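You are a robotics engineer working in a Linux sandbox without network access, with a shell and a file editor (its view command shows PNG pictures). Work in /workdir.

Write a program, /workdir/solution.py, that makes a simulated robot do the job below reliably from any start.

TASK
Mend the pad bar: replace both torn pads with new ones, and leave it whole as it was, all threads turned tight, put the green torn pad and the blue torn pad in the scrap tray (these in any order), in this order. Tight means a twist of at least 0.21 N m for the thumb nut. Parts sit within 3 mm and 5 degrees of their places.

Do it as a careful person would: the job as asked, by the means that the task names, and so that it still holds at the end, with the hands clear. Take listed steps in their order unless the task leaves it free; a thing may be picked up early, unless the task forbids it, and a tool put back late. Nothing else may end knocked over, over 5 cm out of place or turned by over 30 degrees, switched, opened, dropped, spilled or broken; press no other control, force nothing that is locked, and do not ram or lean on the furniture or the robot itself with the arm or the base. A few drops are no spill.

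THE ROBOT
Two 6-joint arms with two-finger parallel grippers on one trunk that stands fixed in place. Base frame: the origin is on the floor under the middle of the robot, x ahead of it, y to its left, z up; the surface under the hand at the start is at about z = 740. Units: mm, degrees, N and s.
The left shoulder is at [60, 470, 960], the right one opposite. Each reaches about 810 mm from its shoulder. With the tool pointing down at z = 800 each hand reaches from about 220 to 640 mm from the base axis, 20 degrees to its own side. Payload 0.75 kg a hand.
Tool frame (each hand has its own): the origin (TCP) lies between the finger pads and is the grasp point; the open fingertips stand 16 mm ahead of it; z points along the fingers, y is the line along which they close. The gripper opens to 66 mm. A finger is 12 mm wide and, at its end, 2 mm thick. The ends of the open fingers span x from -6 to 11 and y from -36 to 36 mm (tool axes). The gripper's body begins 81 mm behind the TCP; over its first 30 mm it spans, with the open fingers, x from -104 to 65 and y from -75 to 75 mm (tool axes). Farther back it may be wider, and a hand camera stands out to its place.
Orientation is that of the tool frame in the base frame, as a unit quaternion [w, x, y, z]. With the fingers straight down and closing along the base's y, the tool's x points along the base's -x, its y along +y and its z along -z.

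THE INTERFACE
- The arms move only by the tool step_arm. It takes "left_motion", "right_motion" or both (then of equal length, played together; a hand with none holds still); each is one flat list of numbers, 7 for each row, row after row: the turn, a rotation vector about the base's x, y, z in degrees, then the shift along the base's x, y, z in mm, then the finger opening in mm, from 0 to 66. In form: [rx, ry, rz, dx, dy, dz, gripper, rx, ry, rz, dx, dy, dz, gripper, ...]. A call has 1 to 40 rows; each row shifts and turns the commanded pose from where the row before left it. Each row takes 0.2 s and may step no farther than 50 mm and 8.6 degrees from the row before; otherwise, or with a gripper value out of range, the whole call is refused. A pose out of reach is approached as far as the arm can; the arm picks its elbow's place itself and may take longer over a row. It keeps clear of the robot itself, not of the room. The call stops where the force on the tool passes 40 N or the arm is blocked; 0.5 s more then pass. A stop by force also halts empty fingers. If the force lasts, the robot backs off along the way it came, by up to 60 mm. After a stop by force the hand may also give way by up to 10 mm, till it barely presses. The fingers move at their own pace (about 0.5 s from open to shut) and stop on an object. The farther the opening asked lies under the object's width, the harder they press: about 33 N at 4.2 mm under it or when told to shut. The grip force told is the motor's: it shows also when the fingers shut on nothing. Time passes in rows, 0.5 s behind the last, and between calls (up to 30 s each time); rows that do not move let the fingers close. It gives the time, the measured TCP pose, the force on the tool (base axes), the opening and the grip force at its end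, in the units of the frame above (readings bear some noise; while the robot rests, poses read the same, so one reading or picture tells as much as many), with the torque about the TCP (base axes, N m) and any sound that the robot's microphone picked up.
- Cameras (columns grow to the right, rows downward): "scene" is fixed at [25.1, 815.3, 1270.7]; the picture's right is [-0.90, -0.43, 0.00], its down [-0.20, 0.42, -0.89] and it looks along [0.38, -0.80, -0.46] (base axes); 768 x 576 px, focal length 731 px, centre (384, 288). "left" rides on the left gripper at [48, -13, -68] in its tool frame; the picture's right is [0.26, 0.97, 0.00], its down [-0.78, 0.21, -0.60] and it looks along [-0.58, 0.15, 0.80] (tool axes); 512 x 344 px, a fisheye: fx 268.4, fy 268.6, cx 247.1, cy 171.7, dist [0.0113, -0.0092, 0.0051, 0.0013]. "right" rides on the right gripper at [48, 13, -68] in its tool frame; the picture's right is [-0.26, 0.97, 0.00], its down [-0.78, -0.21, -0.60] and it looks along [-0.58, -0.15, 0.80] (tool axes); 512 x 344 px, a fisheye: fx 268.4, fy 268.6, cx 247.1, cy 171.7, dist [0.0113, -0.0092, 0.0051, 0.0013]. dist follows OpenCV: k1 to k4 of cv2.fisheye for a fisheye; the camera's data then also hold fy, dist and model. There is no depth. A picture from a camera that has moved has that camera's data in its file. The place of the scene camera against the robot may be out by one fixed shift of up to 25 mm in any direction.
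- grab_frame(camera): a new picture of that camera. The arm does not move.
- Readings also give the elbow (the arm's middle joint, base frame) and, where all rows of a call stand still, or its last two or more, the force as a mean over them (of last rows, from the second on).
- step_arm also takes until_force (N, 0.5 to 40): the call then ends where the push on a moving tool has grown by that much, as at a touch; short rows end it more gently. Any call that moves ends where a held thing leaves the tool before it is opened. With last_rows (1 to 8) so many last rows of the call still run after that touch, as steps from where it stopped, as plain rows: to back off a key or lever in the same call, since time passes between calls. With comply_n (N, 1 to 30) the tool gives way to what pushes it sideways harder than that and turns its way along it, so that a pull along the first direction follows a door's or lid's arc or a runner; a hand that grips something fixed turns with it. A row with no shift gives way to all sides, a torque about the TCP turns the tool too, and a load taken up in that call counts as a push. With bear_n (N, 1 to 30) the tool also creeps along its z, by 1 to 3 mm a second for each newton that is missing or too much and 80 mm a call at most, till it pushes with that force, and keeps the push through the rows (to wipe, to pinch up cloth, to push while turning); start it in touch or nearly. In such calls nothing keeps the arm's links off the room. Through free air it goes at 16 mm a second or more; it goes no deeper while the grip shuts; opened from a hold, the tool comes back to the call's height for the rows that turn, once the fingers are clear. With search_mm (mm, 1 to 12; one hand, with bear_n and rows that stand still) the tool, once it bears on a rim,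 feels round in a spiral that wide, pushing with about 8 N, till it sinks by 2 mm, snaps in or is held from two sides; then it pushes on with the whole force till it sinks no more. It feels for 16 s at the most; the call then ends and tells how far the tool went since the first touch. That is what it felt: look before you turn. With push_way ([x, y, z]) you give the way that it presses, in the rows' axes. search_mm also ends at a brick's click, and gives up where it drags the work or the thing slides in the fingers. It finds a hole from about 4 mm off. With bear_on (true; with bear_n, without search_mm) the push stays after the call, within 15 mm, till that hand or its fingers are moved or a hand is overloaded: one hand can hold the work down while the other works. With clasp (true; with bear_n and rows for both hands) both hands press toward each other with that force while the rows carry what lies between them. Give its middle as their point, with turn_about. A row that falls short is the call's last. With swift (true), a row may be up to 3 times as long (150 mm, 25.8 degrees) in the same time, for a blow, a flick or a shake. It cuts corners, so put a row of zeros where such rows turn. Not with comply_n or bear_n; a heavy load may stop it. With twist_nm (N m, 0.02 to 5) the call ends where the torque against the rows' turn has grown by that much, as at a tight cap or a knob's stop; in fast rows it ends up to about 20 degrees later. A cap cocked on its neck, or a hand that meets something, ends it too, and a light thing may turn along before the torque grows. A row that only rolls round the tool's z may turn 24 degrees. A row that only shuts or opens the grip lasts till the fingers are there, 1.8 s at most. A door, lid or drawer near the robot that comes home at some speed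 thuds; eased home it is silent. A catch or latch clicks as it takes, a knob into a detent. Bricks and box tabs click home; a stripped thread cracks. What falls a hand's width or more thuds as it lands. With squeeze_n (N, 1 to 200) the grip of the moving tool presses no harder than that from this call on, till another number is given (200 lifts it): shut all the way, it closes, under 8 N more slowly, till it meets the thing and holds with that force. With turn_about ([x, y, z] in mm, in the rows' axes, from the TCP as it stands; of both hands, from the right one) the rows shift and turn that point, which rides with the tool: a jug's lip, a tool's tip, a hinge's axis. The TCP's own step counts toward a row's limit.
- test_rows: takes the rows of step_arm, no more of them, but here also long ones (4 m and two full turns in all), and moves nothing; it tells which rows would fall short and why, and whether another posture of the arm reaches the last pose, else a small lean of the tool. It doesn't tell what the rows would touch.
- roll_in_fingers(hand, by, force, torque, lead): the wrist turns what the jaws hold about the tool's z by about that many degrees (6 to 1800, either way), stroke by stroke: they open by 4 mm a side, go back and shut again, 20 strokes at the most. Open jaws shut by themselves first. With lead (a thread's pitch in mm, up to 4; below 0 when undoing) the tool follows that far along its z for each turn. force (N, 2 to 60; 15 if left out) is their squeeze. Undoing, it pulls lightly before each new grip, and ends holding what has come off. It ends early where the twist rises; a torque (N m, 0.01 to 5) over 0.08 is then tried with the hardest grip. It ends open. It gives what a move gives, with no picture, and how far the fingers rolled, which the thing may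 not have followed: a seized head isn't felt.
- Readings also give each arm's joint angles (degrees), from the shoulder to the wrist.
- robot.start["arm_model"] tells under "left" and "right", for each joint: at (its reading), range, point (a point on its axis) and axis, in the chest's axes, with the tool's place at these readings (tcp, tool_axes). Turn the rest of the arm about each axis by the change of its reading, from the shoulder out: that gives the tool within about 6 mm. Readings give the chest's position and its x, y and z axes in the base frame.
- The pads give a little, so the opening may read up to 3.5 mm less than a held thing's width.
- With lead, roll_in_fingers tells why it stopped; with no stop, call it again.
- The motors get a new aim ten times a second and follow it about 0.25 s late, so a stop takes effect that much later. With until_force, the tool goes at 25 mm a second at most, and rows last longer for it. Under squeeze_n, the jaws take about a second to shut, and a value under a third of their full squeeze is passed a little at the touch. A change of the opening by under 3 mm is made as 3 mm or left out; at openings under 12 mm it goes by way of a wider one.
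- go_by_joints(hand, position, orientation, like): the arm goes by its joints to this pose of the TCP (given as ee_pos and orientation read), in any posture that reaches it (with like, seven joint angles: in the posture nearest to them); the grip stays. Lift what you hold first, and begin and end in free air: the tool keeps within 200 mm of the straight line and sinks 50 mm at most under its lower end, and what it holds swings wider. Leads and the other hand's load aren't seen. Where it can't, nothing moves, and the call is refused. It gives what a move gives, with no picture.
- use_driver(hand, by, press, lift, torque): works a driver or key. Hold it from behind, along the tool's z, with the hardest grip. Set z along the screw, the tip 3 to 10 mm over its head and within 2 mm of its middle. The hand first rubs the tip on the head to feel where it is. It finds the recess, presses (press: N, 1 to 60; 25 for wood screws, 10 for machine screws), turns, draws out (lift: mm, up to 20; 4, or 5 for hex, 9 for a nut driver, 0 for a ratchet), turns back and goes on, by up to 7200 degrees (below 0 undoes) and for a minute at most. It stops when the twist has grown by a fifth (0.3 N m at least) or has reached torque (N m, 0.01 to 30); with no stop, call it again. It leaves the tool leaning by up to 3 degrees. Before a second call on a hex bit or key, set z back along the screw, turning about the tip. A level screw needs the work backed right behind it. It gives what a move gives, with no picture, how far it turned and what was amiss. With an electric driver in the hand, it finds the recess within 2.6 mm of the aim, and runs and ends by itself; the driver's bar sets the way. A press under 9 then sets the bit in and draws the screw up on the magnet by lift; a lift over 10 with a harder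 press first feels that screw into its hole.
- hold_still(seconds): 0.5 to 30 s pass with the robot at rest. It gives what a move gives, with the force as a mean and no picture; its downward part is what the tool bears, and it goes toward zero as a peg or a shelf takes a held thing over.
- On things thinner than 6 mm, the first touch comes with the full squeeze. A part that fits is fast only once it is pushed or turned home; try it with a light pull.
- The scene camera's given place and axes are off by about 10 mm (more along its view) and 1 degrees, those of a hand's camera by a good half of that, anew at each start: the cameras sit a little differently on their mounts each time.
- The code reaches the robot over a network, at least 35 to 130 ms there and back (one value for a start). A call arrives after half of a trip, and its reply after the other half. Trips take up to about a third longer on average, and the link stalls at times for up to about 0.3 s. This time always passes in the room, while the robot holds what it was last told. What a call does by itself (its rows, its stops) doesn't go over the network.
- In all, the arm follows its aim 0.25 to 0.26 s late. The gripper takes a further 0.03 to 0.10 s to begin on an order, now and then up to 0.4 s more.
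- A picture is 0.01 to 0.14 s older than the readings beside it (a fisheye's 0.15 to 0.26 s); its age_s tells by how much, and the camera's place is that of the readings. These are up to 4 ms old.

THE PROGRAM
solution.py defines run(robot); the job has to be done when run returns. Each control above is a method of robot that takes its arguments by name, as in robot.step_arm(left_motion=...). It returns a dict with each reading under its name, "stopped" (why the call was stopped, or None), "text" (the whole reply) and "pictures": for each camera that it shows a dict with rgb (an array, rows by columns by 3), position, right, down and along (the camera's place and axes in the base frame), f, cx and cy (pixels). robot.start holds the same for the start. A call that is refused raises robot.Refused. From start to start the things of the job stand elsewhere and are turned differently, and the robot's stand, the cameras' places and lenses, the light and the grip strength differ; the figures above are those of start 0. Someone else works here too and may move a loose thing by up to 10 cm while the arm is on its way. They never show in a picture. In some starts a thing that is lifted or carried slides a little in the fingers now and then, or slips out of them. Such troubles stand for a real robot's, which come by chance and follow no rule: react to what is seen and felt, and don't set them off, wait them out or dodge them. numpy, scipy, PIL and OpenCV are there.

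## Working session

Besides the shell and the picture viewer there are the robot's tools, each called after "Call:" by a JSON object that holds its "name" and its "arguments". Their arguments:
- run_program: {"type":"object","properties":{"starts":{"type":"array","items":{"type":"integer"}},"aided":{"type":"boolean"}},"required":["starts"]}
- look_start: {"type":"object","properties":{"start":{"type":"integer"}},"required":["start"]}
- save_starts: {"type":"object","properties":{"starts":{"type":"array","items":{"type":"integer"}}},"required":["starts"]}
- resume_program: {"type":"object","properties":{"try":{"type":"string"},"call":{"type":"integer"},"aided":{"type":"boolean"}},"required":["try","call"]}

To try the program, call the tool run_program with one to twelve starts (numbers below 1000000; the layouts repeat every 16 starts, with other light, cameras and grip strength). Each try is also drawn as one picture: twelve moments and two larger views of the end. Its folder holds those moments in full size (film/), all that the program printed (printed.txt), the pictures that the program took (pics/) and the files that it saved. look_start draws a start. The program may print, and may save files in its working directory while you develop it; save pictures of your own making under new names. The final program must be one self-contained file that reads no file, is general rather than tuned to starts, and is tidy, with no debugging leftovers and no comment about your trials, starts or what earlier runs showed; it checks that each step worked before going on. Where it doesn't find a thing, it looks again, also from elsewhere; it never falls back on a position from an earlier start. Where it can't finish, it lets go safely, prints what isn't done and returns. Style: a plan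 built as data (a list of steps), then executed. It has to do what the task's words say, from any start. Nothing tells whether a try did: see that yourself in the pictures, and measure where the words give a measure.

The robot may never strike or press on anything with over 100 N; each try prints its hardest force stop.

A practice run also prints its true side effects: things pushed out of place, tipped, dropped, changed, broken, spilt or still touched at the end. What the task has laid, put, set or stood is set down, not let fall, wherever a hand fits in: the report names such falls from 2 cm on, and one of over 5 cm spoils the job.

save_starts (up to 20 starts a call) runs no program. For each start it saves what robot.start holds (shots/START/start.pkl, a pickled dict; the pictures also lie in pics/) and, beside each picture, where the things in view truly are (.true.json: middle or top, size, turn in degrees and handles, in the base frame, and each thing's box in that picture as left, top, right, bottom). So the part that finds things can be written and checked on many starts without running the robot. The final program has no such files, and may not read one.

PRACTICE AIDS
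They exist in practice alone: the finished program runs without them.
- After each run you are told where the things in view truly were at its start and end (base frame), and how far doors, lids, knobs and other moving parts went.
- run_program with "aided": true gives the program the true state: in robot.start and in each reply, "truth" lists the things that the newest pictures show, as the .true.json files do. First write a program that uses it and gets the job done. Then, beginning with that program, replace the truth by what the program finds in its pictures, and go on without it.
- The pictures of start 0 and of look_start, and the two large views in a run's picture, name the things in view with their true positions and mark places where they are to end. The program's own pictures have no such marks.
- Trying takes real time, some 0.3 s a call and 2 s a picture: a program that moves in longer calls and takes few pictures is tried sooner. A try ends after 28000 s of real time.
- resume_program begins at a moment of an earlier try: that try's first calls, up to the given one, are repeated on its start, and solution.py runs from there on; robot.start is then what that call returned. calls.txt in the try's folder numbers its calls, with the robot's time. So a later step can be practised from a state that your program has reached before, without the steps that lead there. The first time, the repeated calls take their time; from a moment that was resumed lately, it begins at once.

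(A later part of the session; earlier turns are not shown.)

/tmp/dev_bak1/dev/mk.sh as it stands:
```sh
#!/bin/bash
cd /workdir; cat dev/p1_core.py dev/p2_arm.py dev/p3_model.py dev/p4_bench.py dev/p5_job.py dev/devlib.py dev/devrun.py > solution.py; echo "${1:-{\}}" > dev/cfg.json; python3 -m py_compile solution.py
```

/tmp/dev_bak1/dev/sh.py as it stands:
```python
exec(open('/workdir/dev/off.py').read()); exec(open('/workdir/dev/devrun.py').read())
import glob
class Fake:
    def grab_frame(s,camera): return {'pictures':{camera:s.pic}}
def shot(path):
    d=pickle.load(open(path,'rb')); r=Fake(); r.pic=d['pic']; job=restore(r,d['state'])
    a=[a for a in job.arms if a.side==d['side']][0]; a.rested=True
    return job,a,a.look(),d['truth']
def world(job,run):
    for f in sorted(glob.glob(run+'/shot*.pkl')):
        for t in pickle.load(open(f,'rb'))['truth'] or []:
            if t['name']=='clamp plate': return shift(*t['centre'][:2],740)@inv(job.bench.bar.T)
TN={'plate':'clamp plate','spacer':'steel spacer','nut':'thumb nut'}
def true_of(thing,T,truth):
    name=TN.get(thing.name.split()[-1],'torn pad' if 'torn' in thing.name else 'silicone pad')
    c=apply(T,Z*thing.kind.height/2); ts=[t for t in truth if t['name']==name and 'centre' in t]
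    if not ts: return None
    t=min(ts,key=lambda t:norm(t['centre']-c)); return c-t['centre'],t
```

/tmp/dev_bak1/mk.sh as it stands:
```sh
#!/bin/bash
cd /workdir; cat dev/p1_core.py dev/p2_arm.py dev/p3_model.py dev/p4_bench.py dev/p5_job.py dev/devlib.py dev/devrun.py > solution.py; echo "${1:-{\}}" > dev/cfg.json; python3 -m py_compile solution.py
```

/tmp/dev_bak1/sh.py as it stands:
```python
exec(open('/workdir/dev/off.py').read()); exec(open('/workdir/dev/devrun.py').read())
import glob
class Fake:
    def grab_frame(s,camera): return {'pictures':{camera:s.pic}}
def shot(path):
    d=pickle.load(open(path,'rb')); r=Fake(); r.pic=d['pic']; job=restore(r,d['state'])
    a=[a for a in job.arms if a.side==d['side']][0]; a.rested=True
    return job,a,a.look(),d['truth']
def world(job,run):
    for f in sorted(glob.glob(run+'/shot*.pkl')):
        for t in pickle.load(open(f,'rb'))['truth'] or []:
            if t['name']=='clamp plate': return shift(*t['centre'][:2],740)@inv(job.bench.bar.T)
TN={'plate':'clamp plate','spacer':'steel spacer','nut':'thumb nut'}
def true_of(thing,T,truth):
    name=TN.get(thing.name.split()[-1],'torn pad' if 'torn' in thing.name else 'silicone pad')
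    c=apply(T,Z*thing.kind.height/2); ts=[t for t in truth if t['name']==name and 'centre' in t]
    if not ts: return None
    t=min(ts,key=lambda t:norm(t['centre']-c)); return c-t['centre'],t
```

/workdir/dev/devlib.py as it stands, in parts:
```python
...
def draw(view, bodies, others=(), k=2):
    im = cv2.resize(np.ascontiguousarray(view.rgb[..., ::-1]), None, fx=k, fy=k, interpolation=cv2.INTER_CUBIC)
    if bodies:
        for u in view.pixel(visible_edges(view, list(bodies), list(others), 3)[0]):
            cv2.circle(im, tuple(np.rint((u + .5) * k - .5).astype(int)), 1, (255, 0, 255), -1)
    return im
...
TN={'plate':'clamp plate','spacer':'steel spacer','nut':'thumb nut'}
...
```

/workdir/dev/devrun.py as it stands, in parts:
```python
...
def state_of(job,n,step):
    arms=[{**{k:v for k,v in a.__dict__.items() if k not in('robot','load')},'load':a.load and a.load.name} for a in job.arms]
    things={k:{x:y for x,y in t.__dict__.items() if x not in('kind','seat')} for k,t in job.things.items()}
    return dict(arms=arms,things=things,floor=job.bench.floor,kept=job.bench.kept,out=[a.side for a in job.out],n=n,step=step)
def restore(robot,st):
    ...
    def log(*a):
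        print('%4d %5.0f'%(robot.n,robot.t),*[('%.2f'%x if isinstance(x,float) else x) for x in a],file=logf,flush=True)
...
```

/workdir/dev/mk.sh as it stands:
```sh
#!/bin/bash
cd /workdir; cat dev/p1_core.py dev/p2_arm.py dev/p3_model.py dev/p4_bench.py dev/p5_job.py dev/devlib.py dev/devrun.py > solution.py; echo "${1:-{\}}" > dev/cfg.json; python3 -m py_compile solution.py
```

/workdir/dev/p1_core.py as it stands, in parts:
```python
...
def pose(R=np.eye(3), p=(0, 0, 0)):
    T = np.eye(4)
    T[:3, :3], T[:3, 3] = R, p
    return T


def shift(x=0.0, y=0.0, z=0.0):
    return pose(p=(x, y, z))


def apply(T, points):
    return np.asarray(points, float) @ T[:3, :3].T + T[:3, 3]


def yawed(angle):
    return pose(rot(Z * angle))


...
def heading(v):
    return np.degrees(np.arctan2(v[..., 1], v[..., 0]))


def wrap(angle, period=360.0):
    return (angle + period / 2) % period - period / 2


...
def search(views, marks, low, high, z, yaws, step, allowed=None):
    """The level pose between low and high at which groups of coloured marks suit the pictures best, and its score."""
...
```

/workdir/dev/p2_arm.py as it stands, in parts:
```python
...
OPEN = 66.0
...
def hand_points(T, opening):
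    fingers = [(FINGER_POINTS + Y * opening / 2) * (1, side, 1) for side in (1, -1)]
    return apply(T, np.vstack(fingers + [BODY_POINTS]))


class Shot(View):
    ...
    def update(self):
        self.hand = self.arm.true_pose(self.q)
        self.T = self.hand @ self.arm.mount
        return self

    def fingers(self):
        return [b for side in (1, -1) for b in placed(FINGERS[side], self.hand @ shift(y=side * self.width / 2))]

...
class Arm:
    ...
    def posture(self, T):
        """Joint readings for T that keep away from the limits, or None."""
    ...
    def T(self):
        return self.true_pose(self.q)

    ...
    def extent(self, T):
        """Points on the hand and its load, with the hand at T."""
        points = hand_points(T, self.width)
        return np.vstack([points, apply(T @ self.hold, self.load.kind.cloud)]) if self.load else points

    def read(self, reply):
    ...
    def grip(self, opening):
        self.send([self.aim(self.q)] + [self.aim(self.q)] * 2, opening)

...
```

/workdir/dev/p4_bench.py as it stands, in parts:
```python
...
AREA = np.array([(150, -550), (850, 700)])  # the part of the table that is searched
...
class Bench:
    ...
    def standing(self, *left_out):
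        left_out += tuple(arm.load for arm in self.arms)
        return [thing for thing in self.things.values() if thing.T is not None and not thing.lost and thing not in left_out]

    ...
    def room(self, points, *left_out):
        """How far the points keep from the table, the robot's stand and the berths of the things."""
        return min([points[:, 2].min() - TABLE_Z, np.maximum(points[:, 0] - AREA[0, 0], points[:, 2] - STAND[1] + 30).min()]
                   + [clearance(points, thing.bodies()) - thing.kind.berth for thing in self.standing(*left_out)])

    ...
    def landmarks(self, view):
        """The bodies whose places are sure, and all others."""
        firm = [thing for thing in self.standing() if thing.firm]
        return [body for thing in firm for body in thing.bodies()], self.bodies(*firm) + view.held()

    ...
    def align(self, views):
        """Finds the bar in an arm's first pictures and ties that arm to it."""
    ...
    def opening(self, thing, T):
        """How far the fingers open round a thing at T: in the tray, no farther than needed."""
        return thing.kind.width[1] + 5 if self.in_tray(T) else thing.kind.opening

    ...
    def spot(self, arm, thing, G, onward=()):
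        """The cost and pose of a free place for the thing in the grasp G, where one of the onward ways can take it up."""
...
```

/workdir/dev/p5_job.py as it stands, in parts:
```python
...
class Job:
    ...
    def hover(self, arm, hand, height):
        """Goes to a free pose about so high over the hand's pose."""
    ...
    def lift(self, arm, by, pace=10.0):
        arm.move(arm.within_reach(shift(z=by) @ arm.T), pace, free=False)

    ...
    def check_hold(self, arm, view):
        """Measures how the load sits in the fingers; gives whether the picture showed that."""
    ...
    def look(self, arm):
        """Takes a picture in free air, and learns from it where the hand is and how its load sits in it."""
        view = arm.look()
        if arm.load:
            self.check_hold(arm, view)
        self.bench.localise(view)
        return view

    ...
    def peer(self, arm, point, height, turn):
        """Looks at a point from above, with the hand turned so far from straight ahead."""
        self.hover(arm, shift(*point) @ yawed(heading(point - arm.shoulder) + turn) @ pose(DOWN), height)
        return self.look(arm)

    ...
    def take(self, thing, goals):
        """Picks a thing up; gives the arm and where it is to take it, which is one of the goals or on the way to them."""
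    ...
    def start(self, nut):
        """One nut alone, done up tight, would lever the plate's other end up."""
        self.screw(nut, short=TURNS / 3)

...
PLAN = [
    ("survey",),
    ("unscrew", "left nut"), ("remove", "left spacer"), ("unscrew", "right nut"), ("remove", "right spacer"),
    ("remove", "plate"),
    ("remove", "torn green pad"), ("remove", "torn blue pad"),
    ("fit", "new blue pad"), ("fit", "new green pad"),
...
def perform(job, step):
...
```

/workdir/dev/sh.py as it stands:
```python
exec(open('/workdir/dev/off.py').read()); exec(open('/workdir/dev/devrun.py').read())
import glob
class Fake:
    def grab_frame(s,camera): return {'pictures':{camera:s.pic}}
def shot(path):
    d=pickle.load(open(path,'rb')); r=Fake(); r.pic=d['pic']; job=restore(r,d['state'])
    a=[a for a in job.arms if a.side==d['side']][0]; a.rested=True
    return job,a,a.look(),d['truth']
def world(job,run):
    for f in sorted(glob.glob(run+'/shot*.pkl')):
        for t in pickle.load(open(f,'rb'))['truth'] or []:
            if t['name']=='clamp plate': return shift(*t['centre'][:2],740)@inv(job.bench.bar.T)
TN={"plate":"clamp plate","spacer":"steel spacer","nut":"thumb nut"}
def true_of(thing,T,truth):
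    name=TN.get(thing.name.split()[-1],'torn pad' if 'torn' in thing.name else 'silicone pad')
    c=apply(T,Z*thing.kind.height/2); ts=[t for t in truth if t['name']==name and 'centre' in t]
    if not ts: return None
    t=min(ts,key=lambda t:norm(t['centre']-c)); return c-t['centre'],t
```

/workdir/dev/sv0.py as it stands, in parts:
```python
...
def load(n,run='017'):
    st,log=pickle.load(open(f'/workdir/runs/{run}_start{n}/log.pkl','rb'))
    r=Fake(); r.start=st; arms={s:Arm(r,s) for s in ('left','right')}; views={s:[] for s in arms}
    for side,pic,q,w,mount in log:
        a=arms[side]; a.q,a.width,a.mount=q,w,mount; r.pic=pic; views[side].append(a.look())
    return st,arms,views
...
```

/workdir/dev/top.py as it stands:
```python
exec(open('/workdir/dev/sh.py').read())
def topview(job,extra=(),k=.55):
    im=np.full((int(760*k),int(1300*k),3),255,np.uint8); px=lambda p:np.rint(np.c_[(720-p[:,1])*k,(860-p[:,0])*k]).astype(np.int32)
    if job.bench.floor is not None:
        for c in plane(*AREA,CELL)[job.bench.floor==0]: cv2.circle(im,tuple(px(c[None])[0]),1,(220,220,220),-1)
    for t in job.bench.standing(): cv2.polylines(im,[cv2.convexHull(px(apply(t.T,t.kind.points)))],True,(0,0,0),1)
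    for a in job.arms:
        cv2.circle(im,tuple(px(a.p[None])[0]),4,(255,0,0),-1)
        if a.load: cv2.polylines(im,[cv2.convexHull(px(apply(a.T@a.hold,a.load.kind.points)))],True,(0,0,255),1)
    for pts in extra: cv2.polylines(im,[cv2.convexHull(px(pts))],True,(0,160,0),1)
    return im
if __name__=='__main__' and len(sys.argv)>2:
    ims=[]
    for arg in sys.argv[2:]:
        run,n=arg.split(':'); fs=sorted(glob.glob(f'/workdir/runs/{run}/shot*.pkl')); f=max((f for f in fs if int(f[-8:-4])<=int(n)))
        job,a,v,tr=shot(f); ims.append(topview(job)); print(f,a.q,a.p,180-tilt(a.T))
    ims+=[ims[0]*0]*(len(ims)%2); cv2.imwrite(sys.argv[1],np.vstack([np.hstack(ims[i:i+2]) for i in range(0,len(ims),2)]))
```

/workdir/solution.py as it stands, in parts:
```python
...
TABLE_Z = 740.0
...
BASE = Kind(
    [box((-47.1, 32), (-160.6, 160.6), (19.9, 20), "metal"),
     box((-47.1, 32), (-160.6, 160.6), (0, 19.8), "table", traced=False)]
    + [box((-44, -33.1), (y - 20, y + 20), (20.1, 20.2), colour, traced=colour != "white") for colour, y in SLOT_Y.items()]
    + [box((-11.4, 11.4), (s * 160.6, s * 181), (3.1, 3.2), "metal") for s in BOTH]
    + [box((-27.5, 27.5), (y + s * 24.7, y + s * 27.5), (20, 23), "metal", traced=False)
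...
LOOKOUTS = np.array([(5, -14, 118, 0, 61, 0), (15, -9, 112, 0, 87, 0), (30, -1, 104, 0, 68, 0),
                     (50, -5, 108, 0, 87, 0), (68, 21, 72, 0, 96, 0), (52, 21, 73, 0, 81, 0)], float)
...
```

View /tmp/g.png

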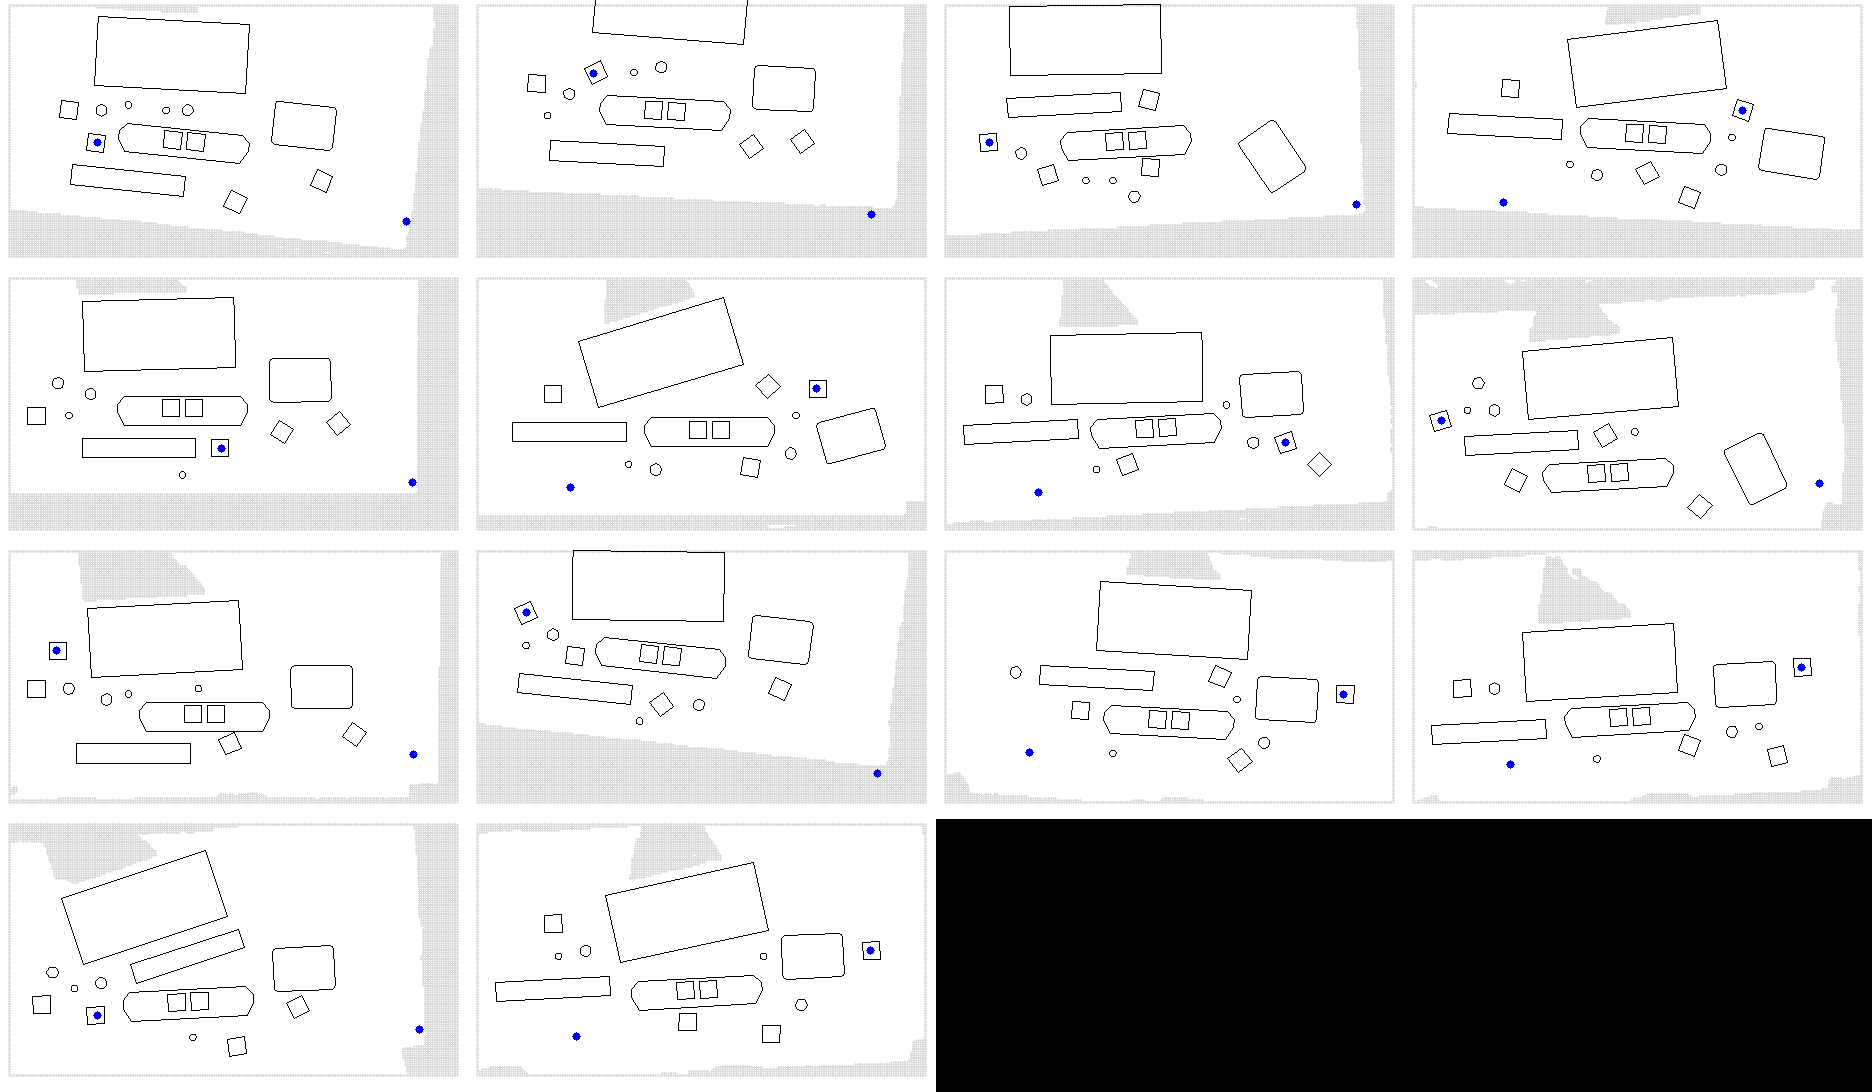

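```bash
cd /workdir; cat > dev/x10.py <<'E'
for k in range(8):
    pickle.dump(state_of(job,robot.n,k),open(f'step{k}.pkl','wb')); log('=====',k,*PLAN[k])
    assert perform(job,PLAN[k])
pickle.dump(state_of(job,robot.n,8),open('step8.pkl','wb'))
rng=np.random.default_rng(int(abs(robot.start['left_ee_pos'][0])*100)); W=world(job,'.'); b=job.bench
for name,bar in (('left spacer',0),('left nut',0),('torn green pad',0),('right nut',1),('right spacer',1),('torn blue pad',1),('plate',1)):
  try:
    t=job.things[name]; log('=====','drop',name); arm,end=job.take(t,lambda _:[])
    for k in range(200):
        if name=='plate': G=b.bar.T@shift(rng.uniform(-45,45),rng.uniform(-20,130),0)@yawed(rng.uniform(-6,6)); G=G@yawed(180*(abs(wrap(heading(G[:3,0])-heading(t.T[:3,0])))>90))
        elif bar: G=shift(*apply(b.bar.T,(rng.uniform(-40,40),rng.uniform(-150,150),0)))@pose(t.T[:3,:3])
        else: G=shift(*rng.uniform(-70,70,2),0)@t.T
        hand=G@inv(arm.hold)
        if arm.posture(shift(z=95)@hand) is not None and b.room(arm.extent(shift(z=95)@hand))>6: break
    job.hover(arm,hand,95); t.T=arm.T@arm.hold; t.lost=True; t.seated=t.firm=False; arm.load=None; arm.grip(OPEN)
    point=np.r_[t.T[:2,3],740]; ns=[]; seen=[]
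    for h,turn in ((190,0),(170,75),(170,-75)):
        job.peer(arm,point,h,turn); ns.append(robot.n); seen+=[x for x in robot.truth if 'centre' in x]
    tn=TN.get(name.split()[-1],'torn pad'); c=[apply(inv(W),x['centre']) for x in seen if x['name']==tn]
    c=[p for p in c if all(norm((p-o.T[:3,3])[:2])>8 for o in b.standing() if o.name.split()[-1]==name.split()[-1])]
    if c:
        p=min(c,key=lambda p:norm(p-point))
        for h,turn in ((110,0),(110,75),(110,-75)): job.peer(arm,np.r_[p[:2],740],h,turn); ns.append(robot.n)
        t.T=shift(*p-Z*t.kind.height/2); t.lost=False
    log('DROP',name,'|',*ns)
  except Exception as e:
    log('EXC',repr(e))
    for a in job.arms:
        if a.load: a.load.lost=True; a.load=None; a.grip(OPEN); job.lift(a,40)
E
dev/mk.sh '{"exec":"/workdir/dev/x10.py"}'
```

```text
(no output)
```

Call:
{"name": "run_program", "arguments": {"starts": [80,87,88,90,91,93,94,95], "aided": true}}

```text
start 80: the program crashed; ended at 396 s after 219 calls; force stops 0; side effects: pb nut is still touched; picture: runs/047_start80/film.png
truly, at the start (base frame, mm): silicone pad middle [280.0, 40.0, 763.0], turned 159.0 degrees; silicone pad middle [435.0, 232.0, 783.0], turned -90.0 degrees; silicone pad middle [435.0, 168.0, 783.0], turned -90.0 degrees; silicone pad middle [365.0, -190.0, 763.0], turned 163.0 degrees; clamp plate middle [435.0, 200.0, 776.0], turned -90.0 degrees; steel spacer middle [435.0, 342.0, 792.0], turned -90.0 degrees; steel spacer middle [435.0, 58.0, 792.0], turned -90.0 degrees; thumb nut middle [435.0, 342.0, 813.0], turned -90.0 degrees; thumb nut middle [435.0, 58.0, 813.0], turned -90.0 degrees; torn pad middle [435.0, 296.0, 783.0], turned -90.0 degrees; torn pad middle [435.0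, 104.0, 783.0], turned -90.0 degrees; scrap tray top [510.0, -125.0, 744.0], turned -90.0 degrees; scrap tray middle [510.0, -125.0, 755.0], turned -90.0 degrees; pad bar leaflet middle [668.0, 259.0, 873.0], turned -86.0 degrees
truly, at the end (base frame, mm): silicone pad middle [280.0, 40.0, 763.0], turned 159.0 degrees; silicone pad middle [435.0, 232.0, 783.0], turned -90.0 degrees; silicone pad middle [435.0, 168.0, 783.0], turned -90.0 degrees; silicone pad middle [365.0, -190.0, 763.0], turned 163.0 degrees; clamp plate middle [435.0, 200.0, 776.0], turned -90.0 degrees; steel spacer middle [518.0, 343.0, 752.0], turned -109.0 degrees; steel spacer middle [435.0, 58.0, 792.0], turned -90.0 degrees; thumb nut middle [482.0, 446.0, 749.0], turned 130.0 degrees; thumb nut middle [441.0, 48.0, 904.0], turned 95.0 degrees; torn pad middle [435.0, 296.0, 783.0], turned -90.0 degrees; torn pad middle [435.0, 104.0, 783.0], turned -90.0 degrees; scrap tray top [510.0, -125.0, 744.0], turned -90.0 degrees; scrap tray middle [510.0, -125.0, 755.0], turned -90.0 degrees; pad bar leaflet middle [668.0, 259.0, 873.0], turned -86.0 degrees
unscrew right nut: there is no place for the right nut
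unscrew right nut: there is no place for the right nut
unscrew right nut: there is no place for the right nut
unscrew right nut: there is no place for the right nut
unscrew right nut: there is no place for the right nut
Traceback (most recent call last):
  File "solution.py", line 1651, in run
    if cfg.get('exec'): exec(open(cfg['exec']).read(),{**globals(),**locals()}); return
                        ~~~~^^^^^^^^^^^^^^^^^^^^^^^^^^^^^^^^^^^^^^^^^^^^^^^^^^^
  File "<string>", line 3, in <module>
AssertionError

start 87: the program ran to its end; ended at 943 s after 533 calls; force stops 0; side effects: pb torn green was dropped, not set down; pb torn blue was dropped, not set down; torn pad was let fall 9 cm into its place; torn pad was let fall 7 cm into its place; picture: runs/047_start87/film.png
truly, at the start (base frame, mm): silicone pad middle [329.0, -267.0, 763.0], turned 145.0 degrees; silicone pad middle [385.0, 182.0, 783.0], turned -90.0 degrees; silicone pad middle [385.0, 118.0, 783.0], turned -90.0 degrees; silicone pad middle [303.0, 79.0, 763.0], turned -158.0 degrees; clamp plate middle [385.0, 150.0, 776.0], turned -90.0 degrees; steel spacer middle [385.0, 292.0, 792.0], turned -90.0 degrees; steel spacer middle [385.0, 8.0, 792.0], turned -90.0 degrees; thumb nut middle [385.0, 292.0, 813.0], turned -90.0 degrees; thumb nut middle [385.0, 8.0, 813.0], turned -90.0 degrees; torn pad middle [385.0, 246.0, 783.0], turned -90.0 degrees; torn pad middle [385.0, 54.0, 783.0], turned -90.0 degrees; scrap tray top [460.0, -175.0, 744.0], turned -90.0 degrees; scrap tray middle [460.0, -175.0, 755.0], turned -90.0 degrees; pad bar leaflet middle [595.0, 259.0, 873.0], turned -87.0 degrees
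truly, at the end (base frame, mm): silicone pad middle [329.0, -267.0, 763.0], turned 145.0 degrees; silicone pad middle [385.0, 181.0, 783.0], turned -90.0 degrees; silicone pad middle [386.0, 118.0, 783.0], turned -90.0 degrees; silicone pad middle [303.0, 79.0, 763.0], turned -158.0 degrees; clamp plate middle [318.0, 257.0, 759.0], turned -86.0 degrees; steel spacer middle [359.0, 363.0, 749.0], turned -29.0 degrees; steel spacer middle [262.0, 256.0, 749.0], turned -54.0 degrees; thumb nut middle [416.0, 252.0, 776.0], turned -15.0 degrees; torn pad middle [361.0, 540.0, 763.0], turned -87.0 degrees; torn pad middle [265.0, 229.0, 757.0], turned -86.0 degrees; scrap tray top [460.0, -175.0, 744.0], turned -90.0 degrees; pad bar leaflet middle [595.0, 259.0, 873.0], turned -87.0 degrees; scrap tray middle [460.0, -175.0, 755.0], turned -90.0 degrees

start 88: the program ran to its end; ended at 1163 s after 700 calls; force stops 0; side effects: pb torn green was dropped, not set down; pb torn blue was dropped, not set down; torn pad was let fall 8 cm into its place; torn pad was let fall 9 cm into its place; picture: runs/047_start88/film.png
truly, at the start (base frame, mm): silicone pad middle [401.0, 183.0, 763.0], turned 43.0 degrees; silicone pad middle [535.0, 232.0, 783.0], turned -90.0 degrees; silicone pad middle [535.0, 168.0, 783.0], turned -90.0 degrees; silicone pad middle [476.0, -139.0, 763.0], turned 162.0 degrees; clamp plate middle [535.0, 200.0, 776.0], turned -90.0 degrees; steel spacer middle [535.0, 342.0, 792.0], turned -90.0 degrees; steel spacer middle [535.0, 58.0, 792.0], turned -90.0 degrees; thumb nut middle [535.0, 342.0, 813.0], turned -90.0 degrees; thumb nut middle [535.0, 58.0, 813.0], turned -90.0 degrees; torn pad middle [535.0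, 296.0, 783.0], turned -90.0 degrees; torn pad middle [535.0, 104.0, 783.0], turned -90.0 degrees; scrap tray top [610.0, -125.0, 744.0], turned -90.0 degrees; scrap tray middle [610.0, -125.0, 755.0], turned -90.0 degrees
truly, at the end (base frame, mm): silicone pad middle [401.0, 183.0, 763.0], turned 43.0 degrees; silicone pad middle [535.0, 232.0, 783.0], turned -90.0 degrees; silicone pad middle [536.0, 168.0, 783.0], turned -90.0 degrees; silicone pad middle [476.0, -139.0, 763.0], turned 162.0 degrees; clamp plate middle [453.0, 201.0, 751.0], turned -89.0 degrees; steel spacer middle [546.0, 580.0, 752.0], turned -76.0 degrees; steel spacer middle [621.0, 210.0, 749.0], turned -86.0 degrees; thumb nut middle [532.0, 560.0, 749.0], turned 1.0 degrees; thumb nut middle [467.0, -45.0, 756.0], turned -148.0 degrees; torn pad middle [505.0, 524.0, 763.0], turned -66.0 degrees; torn pad middle [617.0, 232.0, 763.0], turned 149.0 degrees; scrap tray top [610.0, -125.0, 744.0], turned -90.0 degrees; pad bar leaflet middle [726.0, 254.0, 873.0], turned -85.0 degrees; scrap tray middle [610.0, -125.0, 755.0], turned -90.0 degrees
survey: the left hand finds no room over [566. 222. 740.]

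start 90: the program ran to its end; ended at 1061 s after 630 calls; force stops 0; side effects: pb torn blue was dropped, not set down; pb torn green was dropped, not set down; torn pad was let fall 9 cm into its place; torn pad was let fall 8 cm into its place; picture: runs/047_start90/film.png
truly, at the start (base frame, mm): silicone pad middle [448.0, -95.0, 763.0], turned 129.0 degrees; silicone pad middle [535.0, 182.0, 783.0], turned -90.0 degrees; silicone pad middle [535.0, 118.0, 783.0], turned -90.0 degrees; silicone pad middle [470.0, -235.0, 763.0], turned -51.0 degrees; clamp plate middle [535.0, 150.0, 776.0], turned -90.0 degrees; steel spacer middle [535.0, 292.0, 792.0], turned -90.0 degrees; steel spacer middle [535.0, 8.0, 792.0], turned -90.0 degrees; thumb nut middle [535.0, 292.0, 813.0], turned -90.0 degrees; thumb nut middle [535.0, 8.0, 813.0], turned -90.0 degrees; torn pad middle [535.0, 246.0, 783.0], turned -90.0 degrees; torn pad middle [535.0, 54.0, 783.0], turned -90.0 degrees; scrap tray top [610.0, -175.0, 744.0], turned -90.0 degrees; scrap tray middle [610.0, -175.0, 755.0], turned -90.0 degrees
truly, at the end (base frame, mm): silicone pad middle [448.0, -95.0, 763.0], turned 129.0 degrees; silicone pad middle [535.0, 182.0, 783.0], turned -90.0 degrees; silicone pad middle [536.0, 118.0, 783.0], turned -90.0 degrees; silicone pad middle [470.0, -235.0, 763.0], turned -51.0 degrees; clamp plate middle [410.0, 294.0, 744.0], turned -90.0 degrees; steel spacer middle [519.0, 152.0, 781.0], turned -171.0 degrees; thumb nut middle [453.0, 297.0, 749.0], turned 128.0 degrees; torn pad middle [386.0, 205.0, 771.0], turned -150.0 degrees; scrap tray top [610.0, -175.0, 744.0], turned -90.0 degrees; pad bar leaflet middle [832.0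, 147.0, 873.0], turned -92.0 degrees

start 91: the program ran to its end; ended at 986 s after 543 calls; force stops 0; side effects: pb torn green was dropped, not set down; pb torn blue was dropped, not set down; torn pad was let fall 8 cm into its place; torn pad was let fall 9 cm into its place; picture: runs/047_start91/film.png
truly, at the start (base frame, mm): silicone pad middle [297.0, -62.0, 763.0], turned 155.0 degrees; silicone pad middle [385.0, 132.0, 783.0], turned -90.0 degrees; silicone pad middle [385.0, 68.0, 783.0], turned -90.0 degrees; silicone pad middle [256.0, -304.0, 763.0], turned -79.0 degrees; clamp plate middle [385.0, 100.0, 776.0], turned -90.0 degrees; steel spacer middle [385.0, 242.0, 792.0], turned -90.0 degrees; steel spacer middle [385.0, -42.0, 792.0], turned -90.0 degrees; thumb nut middle [385.0, 242.0, 813.0], turned -90.0 degrees; thumb nut middle [385.0, -42.0, 813.0], turned -90.0 degrees; torn pad middle [385.0, 196.0, 783.0], turned -90.0 degrees; torn pad middle [385.0, 4.0, 783.0], turned -90.0 degrees; scrap tray top [460.0, -225.0, 744.0], turned -90.0 degrees; pad bar leaflet middle [541.0, 173.0, 873.0], turned -90.0 degrees; scrap tray middle [460.0, -225.0, 755.0], turned -90.0 degrees
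truly, at the end (base frame, mm): silicone pad middle [297.0, -62.0, 763.0], turned 155.0 degrees; silicone pad middle [385.0, 132.0, 783.0], turned -90.0 degrees; silicone pad middle [385.0, 68.0, 783.0], turned -90.0 degrees; silicone pad middle [256.0, -304.0, 763.0], turned -79.0 degrees; clamp plate middle [310.0, 201.0, 754.0], turned -91.0 degrees; steel spacer middle [265.0, 182.0, 752.0], turned 3.0 degrees; steel spacer middle [245.0, -13.0, 749.0], turned -88.0 degrees; thumb nut middle [374.0, -3.0, 772.0], turned 49.0 degrees; torn pad middle [471.0, 561.0, 763.0], turned -91.0 degrees; torn pad middle [272.0, 0.0, 757.0], turned 20.0 degrees; scrap tray top [460.0, -225.0, 744.0], turned -90.0 degrees; pad bar leaflet middle [541.0, 173.0, 873.0], turned -90.0 degrees; scrap tray middle [460.0, -225.0, 755.0], turned -90.0 degrees

start 93: the program crashed; ended at 302 s after 193 calls; force stops 0; side effects: none; picture: runs/047_start93/film.png
truly, at the start (base frame, mm): silicone pad middle [591.0, -150.0, 763.0], turned 9.0 degrees; silicone pad middle [485.0, 132.0, 783.0], turned -90.0 degrees; silicone pad middle [485.0, 68.0, 783.0], turned -90.0 degrees; silicone pad middle [367.0, 29.0, 763.0], turned 52.0 degrees; clamp plate middle [485.0, 100.0, 776.0], turned -90.0 degrees; steel spacer middle [485.0, 242.0, 792.0], turned -90.0 degrees; steel spacer middle [485.0, -42.0, 792.0], turned -90.0 degrees; thumb nut middle [485.0, 242.0, 813.0], turned -90.0 degrees; thumb nut middle [485.0, -42.0, 813.0], turned -90.0 degrees; torn pad middle [485.0, 196.0, 783.0], turned -90.0 degrees; torn pad middle [485.0, 4.0, 783.0], turned -90.0 degrees; scrap tray top [445.0, -329.0, 744.0], turned 136.0 degrees; scrap tray middle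 [445.0, -329.0, 755.0], turned 136.0 degrees
truly, at the end (base frame, mm): silicone pad middle [591.0, -150.0, 763.0], turned 9.0 degrees; silicone pad middle [485.0, 132.0, 783.0], turned -90.0 degrees; silicone pad middle [485.0, 68.0, 783.0], turned -90.0 degrees; silicone pad middle [367.0, 29.0, 763.0], turned 52.0 degrees; clamp plate middle [485.0, 100.0, 776.0], turned -90.0 degrees; steel spacer middle [485.0, 242.0, 792.0], turned -90.0 degrees; steel spacer middle [485.0, -42.0, 792.0], turned -90.0 degrees; thumb nut middle [485.0, 242.0, 813.0], turned -90.0 degrees; thumb nut middle [485.0, -42.0, 813.0], turned -90.0 degrees; torn pad middle [485.0, 196.0, 783.0], turned -90.0 degrees; torn pad middle [485.0, 4.0, 783.0], turned -90.0 degrees; scrap tray middle [445.0, -329.0, 755.0], turned 136.0 degrees
survey: the leaflet is nowhere to be seen
unscrew left nut: the left nut is not in the bar
Traceback (most recent call last):
  File "solution.py", line 1651, in run
    if cfg.get('exec'): exec(open(cfg['exec']).read(),{**globals(),**locals()}); return
                        ~~~~^^^^^^^^^^^^^^^^^^^^^^^^^^^^^^^^^^^^^^^^^^^^^^^^^^^
  File "<string>", line 3, in <module>
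  File "solution.py", line 1572, in perform
    job.recover()
    ~~~~~~~~~~~^^
  File "solution.py", line 1539, in recover
    self.hunt(thing)
    ~~~~~~~~~^^^^^^^
  File "solution.py", line 1546, in hunt
    raise SystemError(f"the {thing.name} is not found")
SystemError: the left nut is not found

start 94: the program ran to its end; ended at 924 s after 538 calls; force stops 0; side effects: pb torn green was dropped, not set down; pb torn blue was dropped, not set down; torn pad was let fall 10 cm into its place; torn pad was let fall 8 cm into its place; picture: runs/047_start94/film.png
truly, at the start (base frame, mm): silicone pad middle [280.0, 6.0, 763.0], turned 115.0 degrees; silicone pad middle [435.0, 132.0, 783.0], turned -90.0 degrees; silicone pad middle [435.0, 68.0, 783.0], turned -90.0 degrees; silicone pad middle [367.0, -260.0, 763.0], turned -136.0 degrees; clamp plate middle [435.0, 100.0, 776.0], turned -90.0 degrees; steel spacer middle [435.0, 242.0, 792.0], turned -90.0 degrees; steel spacer middle [435.0, -42.0, 792.0], turned -90.0 degrees; thumb nut middle [435.0, 242.0, 813.0], turned -90.0 degrees; thumb nut middle [435.0, -42.0, 813.0], turned -90.0 degrees; torn pad middle [435.0, 196.0, 783.0], turned -90.0 degrees; torn pad middle [435.0, 4.0, 783.0], turned -90.0 degrees; scrap tray top [510.0, -225.0, 744.0], turned -90.0 degrees; pad bar leaflet middle [684.0, 183.0, 873.0], turned -79.0 degrees; scrap tray middle [510.0, -225.0, 755.0], turned -90.0 degrees
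truly, at the end (base frame, mm): silicone pad middle [280.0, 6.0, 763.0], turned 115.0 degrees; silicone pad middle [434.0, 132.0, 783.0], turned -90.0 degrees; silicone pad middle [435.0, 68.0, 783.0], turned -90.0 degrees; silicone pad middle [367.0, -260.0, 763.0], turned -136.0 degrees; clamp plate middle [454.0, 220.0, 790.0], turned -91.0 degrees; steel spacer middle [365.0, 170.0, 749.0], turned -46.0 degrees; steel spacer middle [334.0, 111.0, 749.0], turned -166.0 degrees; thumb nut middle [325.0, 137.0, 749.0], turned 58.0 degrees; thumb nut middle [509.0, -102.0, 752.0], turned -109.0 degrees; torn pad middle [422.0, 372.0, 757.0], turned 136.0 degrees; torn pad middle [275.0, 298.0, 763.0], turned -77.0 degrees; scrap tray top [510.0, -225.0, 744.0], turned -90.0 degrees; pad bar leaflet middle [684.0, 183.0, 873.0], turned -79.0 degrees; scrap tray middle [510.0, -225.0, 755.0], turned -90.0 degrees

start 95: the program ran to its end; ended at 972 s after 547 calls; force stops 0; side effects: pb torn green was dropped, not set down; pb torn blue was dropped, not set down; torn pad was let fall 9 cm into its place; torn pad was let fall 10 cm into its place; picture: runs/047_start95/film.png
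truly, at the start (base frame, mm): silicone pad middle [253.0, -99.0, 763.0], turned -2.0 degrees; silicone pad middle [385.0, 132.0, 783.0], turned -90.0 degrees; silicone pad middle [385.0, 68.0, 783.0], turned -90.0 degrees; silicone pad middle [298.0, 130.0, 763.0], turned -94.0 degrees; clamp plate middle [385.0, 100.0, 776.0], turned -90.0 degrees; steel spacer middle [385.0, 242.0, 792.0], turned -90.0 degrees; steel spacer middle [385.0, -42.0, 792.0], turned -90.0 degrees; thumb nut middle [385.0, 242.0, 813.0], turned -90.0 degrees; thumb nut middle [385.0, -42.0, 813.0], turned -90.0 degrees; torn pad middle [385.0, 196.0, 783.0], turned -90.0 degrees; torn pad middle [385.0, 4.0, 783.0], turned -90.0 degrees; scrap tray top [460.0, -225.0, 744.0], turned -90.0 degrees; scrap tray middle [460.0, -225.0, 755.0], turned -90.0 degrees; pad bar leaflet middle [602.0, 115.0, 873.0], turned -81.0 degrees
truly, at the end (base frame, mm): silicone pad middle [253.0, -99.0, 763.0], turned -2.0 degrees; silicone pad middle [385.0, 132.0, 783.0], turned -90.0 degrees; silicone pad middle [386.0, 68.0, 783.0], turned -90.0 degrees; silicone pad middle [296.0, 129.0, 763.0], turned -96.0 degrees; clamp plate middle [249.0, 241.0, 744.0], turned -103.0 degrees; steel spacer middle [296.0, -89.0, 749.0], turned -52.0 degrees; thumb nut middle [476.0, 383.0, 749.0], turned 114.0 degrees; thumb nut middle [386.0, -11.0, 769.0], turned 82.0 degrees; torn pad middle [229.0, 60.0, 757.0], turned -58.0 degrees; scrap tray top [460.0, -225.0, 744.0], turned -90.0 degrees; scrap tray middle [460.0, -225.0, 755.0], turned -90.0 degrees; pad bar leaflet middle [602.0, 115.0, 873.0], turned -81.0 degrees
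```

```bash
cd /workdir; for s in 93 88; do echo == $s; grep -E "camera|find|TROUBLE|localise|=====" runs/047_start$s/log.txt | cut -c1-110 | head -42 | grep -v localise; grep localise runs/047_start$s/log.txt | head -24 | awk '{printf "%s:%s ", $1, $5}'; echo; done; python3 dev/top.py /tmp/g.png 047_start80:219 047_start88:250
```

```text
== 93
   0     0 ===== 0 survey
  15    23 camera 0.79 [ 2.37 -1.08  2.52  1.12  0.43 -0.37]
  33    44     find leaflet 0.63 72 0.22 [10.71  4.86  1.6   0.15 -0.1  -0.3 ]
  55    80 camera 0.91 [ 5.35  1.55 -3.34  0.19 -0.11  0.36]
  73   102     find leaflet 0.62 77 0.10 [-3.65 -3.58  3.03 -0.15  0.02 -1.16]
  73   102 TROUBLE the leaflet is nowhere to be seen
  91   130 camera 0.79 [-0.12  0.22  0.04  0.11  0.09  0.07]
 109   151     find leaflet 0.63 80 0.26 [ 1.16 -1.37  0.07  0.01  0.    2.25]
 131   188 camera 0.93 [ 0.01  0.02 -0.06  0.    0.    0.  ]
 149   209     find leaflet 0.64 280 0.43 [ 0.03 -1.09  1.68  1.02  0.24 -1.25]
 158   230     find tray 0.62 340 0.69 [ 2.07 -2.76  0.5   1.22  0.5   0.15]
 158   230     find new green pad 0.55 227 0.63 [ 2.3  -0.1  -2.08 -0.16 -0.02 -2.19]
 158   230     find new blue pad 0.55 335 0.62 [-0.8   0.74  0.18  0.28  0.08  2.1 ]
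 158   230 ===== 1 unscrew left nut
 163   254 TROUBLE the left nut is not in the bar
 175   277     find left nut 0.52 17 0.20 [-0.97  0.95 -0.04 -0.01 -0.    0.58]
33:27.47 33:None 36:None 39:None 42:None 73:22.48 73:2.48 73:1.95 109:4.98 109:None 112:None 115:None 118:None 149:2.74 149:1.66 149:0.66 152:2.10 155:1.09 158:1.79 163:None 169:None 172:None 175:None 
== 88
   0     0 ===== 0 survey
  15    22 camera 0.73 [-0.71  3.75  2.77  0.3   0.36  0.03]
  33    42     find leaflet 0.66 38 0.14 [-15.22   1.78  -0.11   0.29   0.07  -3.  ]
  33    42 TROUBLE the left hand finds no room over [566. 222. 740.]
  51    69 camera 0.76 [ 0.02  0.26  0.03  0.09 -0.    0.1 ]
  69    89     find leaflet 0.67 374 0.98 [-3.38  2.38  2.46 -0.56  0.11 -1.19]
  91   128 camera 0.89 [-4.88  3.05 15.1  -0.68  0.56 -0.37]
 109   148     find leaflet 0.62 772 0.92 [ 0.55  2.89  6.48  0.3  -0.6  -0.46]
 118   168     find tray 0.62 371 0.63 [ 5.02 -4.48 -1.51  0.56  1.    4.52]
 118   168     find new green pad 0.68 291 0.72 [-0.12  2.23  0.05 -0.05  0.17 -0.94]
 118   168     find new blue pad 0.65 357 0.79 [ 1.47 -2.05  0.26 -0.05 -0.02 -6.18]
 118   168 ===== 1 unscrew left nut
 174   286     find left nut 0.74 54 0.79 [-0.39  1.16 -0.6   0.03 -0.05  0.04]
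 174   286 ===== 2 remove left spacer
 195   318     find left spacer 0.68 44 1.00 [ 0.57 -1.36 -0.71  0.02  0.02  4.02]
33:16.61 33:17.04 33:9.10 33:0.85 33:0.90 69:1.59 69:2.60 69:1.19 69:0.69 69:0.80 72:2.42 75:1.93 78:1.97 109:41.15 109:6.91 109:1.04 112:4.58 115:0.74 118:1.20 123:0.60 164:0.61 167:None 174:None 177:0.81 
/workdir/runs/047_start80/shot0215.pkl [ 50.12  48.52  52.47  -6.2   77.07 149.  ] [460.46  65.06 863.57] 0.9800203701390444
/workdir/runs/047_start88/shot0198.pkl [42.99 54.02 41.34 -2.7  69.83 -3.9 ] [540.45  37.83 868.54] 13.607589732641344
```

View /tmp/g.png

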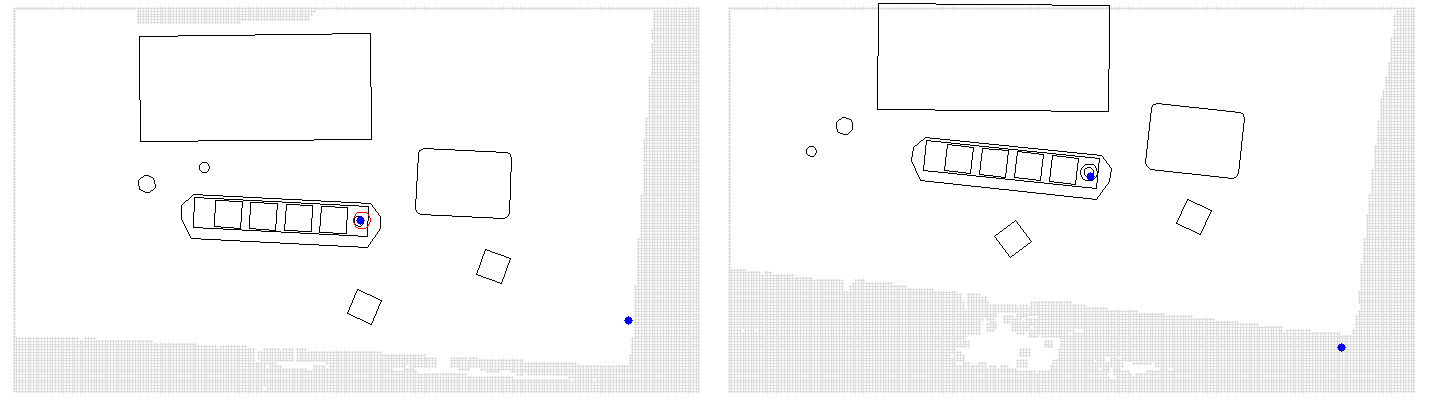

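```bash
cd /workdir; cat > dev/sv3.py <<'E'
exec(open('/workdir/dev/sh.py').read())
def sweep_views(d,side,k=0):
    fs=sorted(glob.glob(d+'/shot*.pkl')); R=[]
    for f in fs[:70]:
        r=pickle.load(open(f,'rb'))
        if r['state']['step']==0 and r['side']==side: R.append(r)
    q=lambda r:[a['q'] for a in r['state']['arms'] if a['side']==side][0]
    i=[i for i,r in enumerate(R) if abs(q(r)-LOOKOUTS[0]).max()<3][k]; R=R[i:i+6]
    fake=Fake(); job=restore(fake,R[-1]['state']); a=[a for a in job.arms if a.side==side][0]; views=[]
    for r in R: fake.pic=r['pic']; a.q=q(r); a.rested=True; views.append(a.look())
    return job,a,views
if __name__=='__main__' and len(sys.argv)>1 and sys.argv[1]=='show':
    job,a,views=sweep_views('/workdir/runs/'+sys.argv[2],sys.argv[3]); b=job.bench
    for v in views: T,s=search([v],BASE.marks,*AREA,TABLE_Z,range(-45,46,3),4); print(T[:2,3],heading(T[:3,0]),s)
    print(b.align(views),a.errors)
    ims=[draw(v.update(),b.landmarks(v)[0],v.fingers(),1) for v in views]; cv2.imwrite('/tmp/g.png',np.vstack([np.hstack(ims[:3]),np.hstack(ims[3:])]))
E
python3 dev/sv3.py show 047_start93 left; cat > /tmp/t3.py <<'E'
exec(open('/workdir/dev/sh.py').read())
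job,a,v,tr=shot('/workdir/runs/047_start80/shot0215.pkl'); b=job.bench; job.check_hold(a,v); t=a.load
proud=max(1-hand_points(inv(a.hold),a.width)[:,2].min(),0); G=shift(z=proud)@inv(a.hold); print(proud,G,a.width)
al=b.allows
def allows(arm,thing,T,G):
    hands=[shift(z=z)@T@G for z in (0,10)]; P=np.vstack([hand_points(h,b.opening(thing,T)) for h in hands]); print(T[:2,3],'%.0f'%heading(T[:3,0]),b.room(P,thing),[arm.posture(h) is not None for h in hands]); 1/0
b.allows=allows; b.spot(a,t,G)
E
python3 /tmp/t3.py 2>&1 | head -7
```

```text
[418. 158.] -12.0 0.37298828863304656
[838. 106.] -21.0 0.424799522051208
[838. 166.] -45.0 0.40751670117754096
[462.  98.] -12.0 0.6409335307616757
[514.  86.] -12.0 0.3777011074652056
[502. 106.] -12.0 0.673742750992158
True [-0.13 -0.44 -0.08  4.2  -1.82 -3.96  0.04  0.03  0.04  0.08 -0.04  0.16 -0.   -0.   13.33 39.25 -0.12]
0.896387738472125 [[-0.91  0.41 -0.    1.85]
 [ 0.41  0.91 -0.01 -1.05]
 [ 0.   -0.01 -1.   17.15]
 [ 0.    0.    0.    1.  ]] 29.6
[555. 215.] 84 -18.543905887090816 [True, True]
Traceback (most recent call last):
  File "/tmp/t3.py", line 7, in <module>
```

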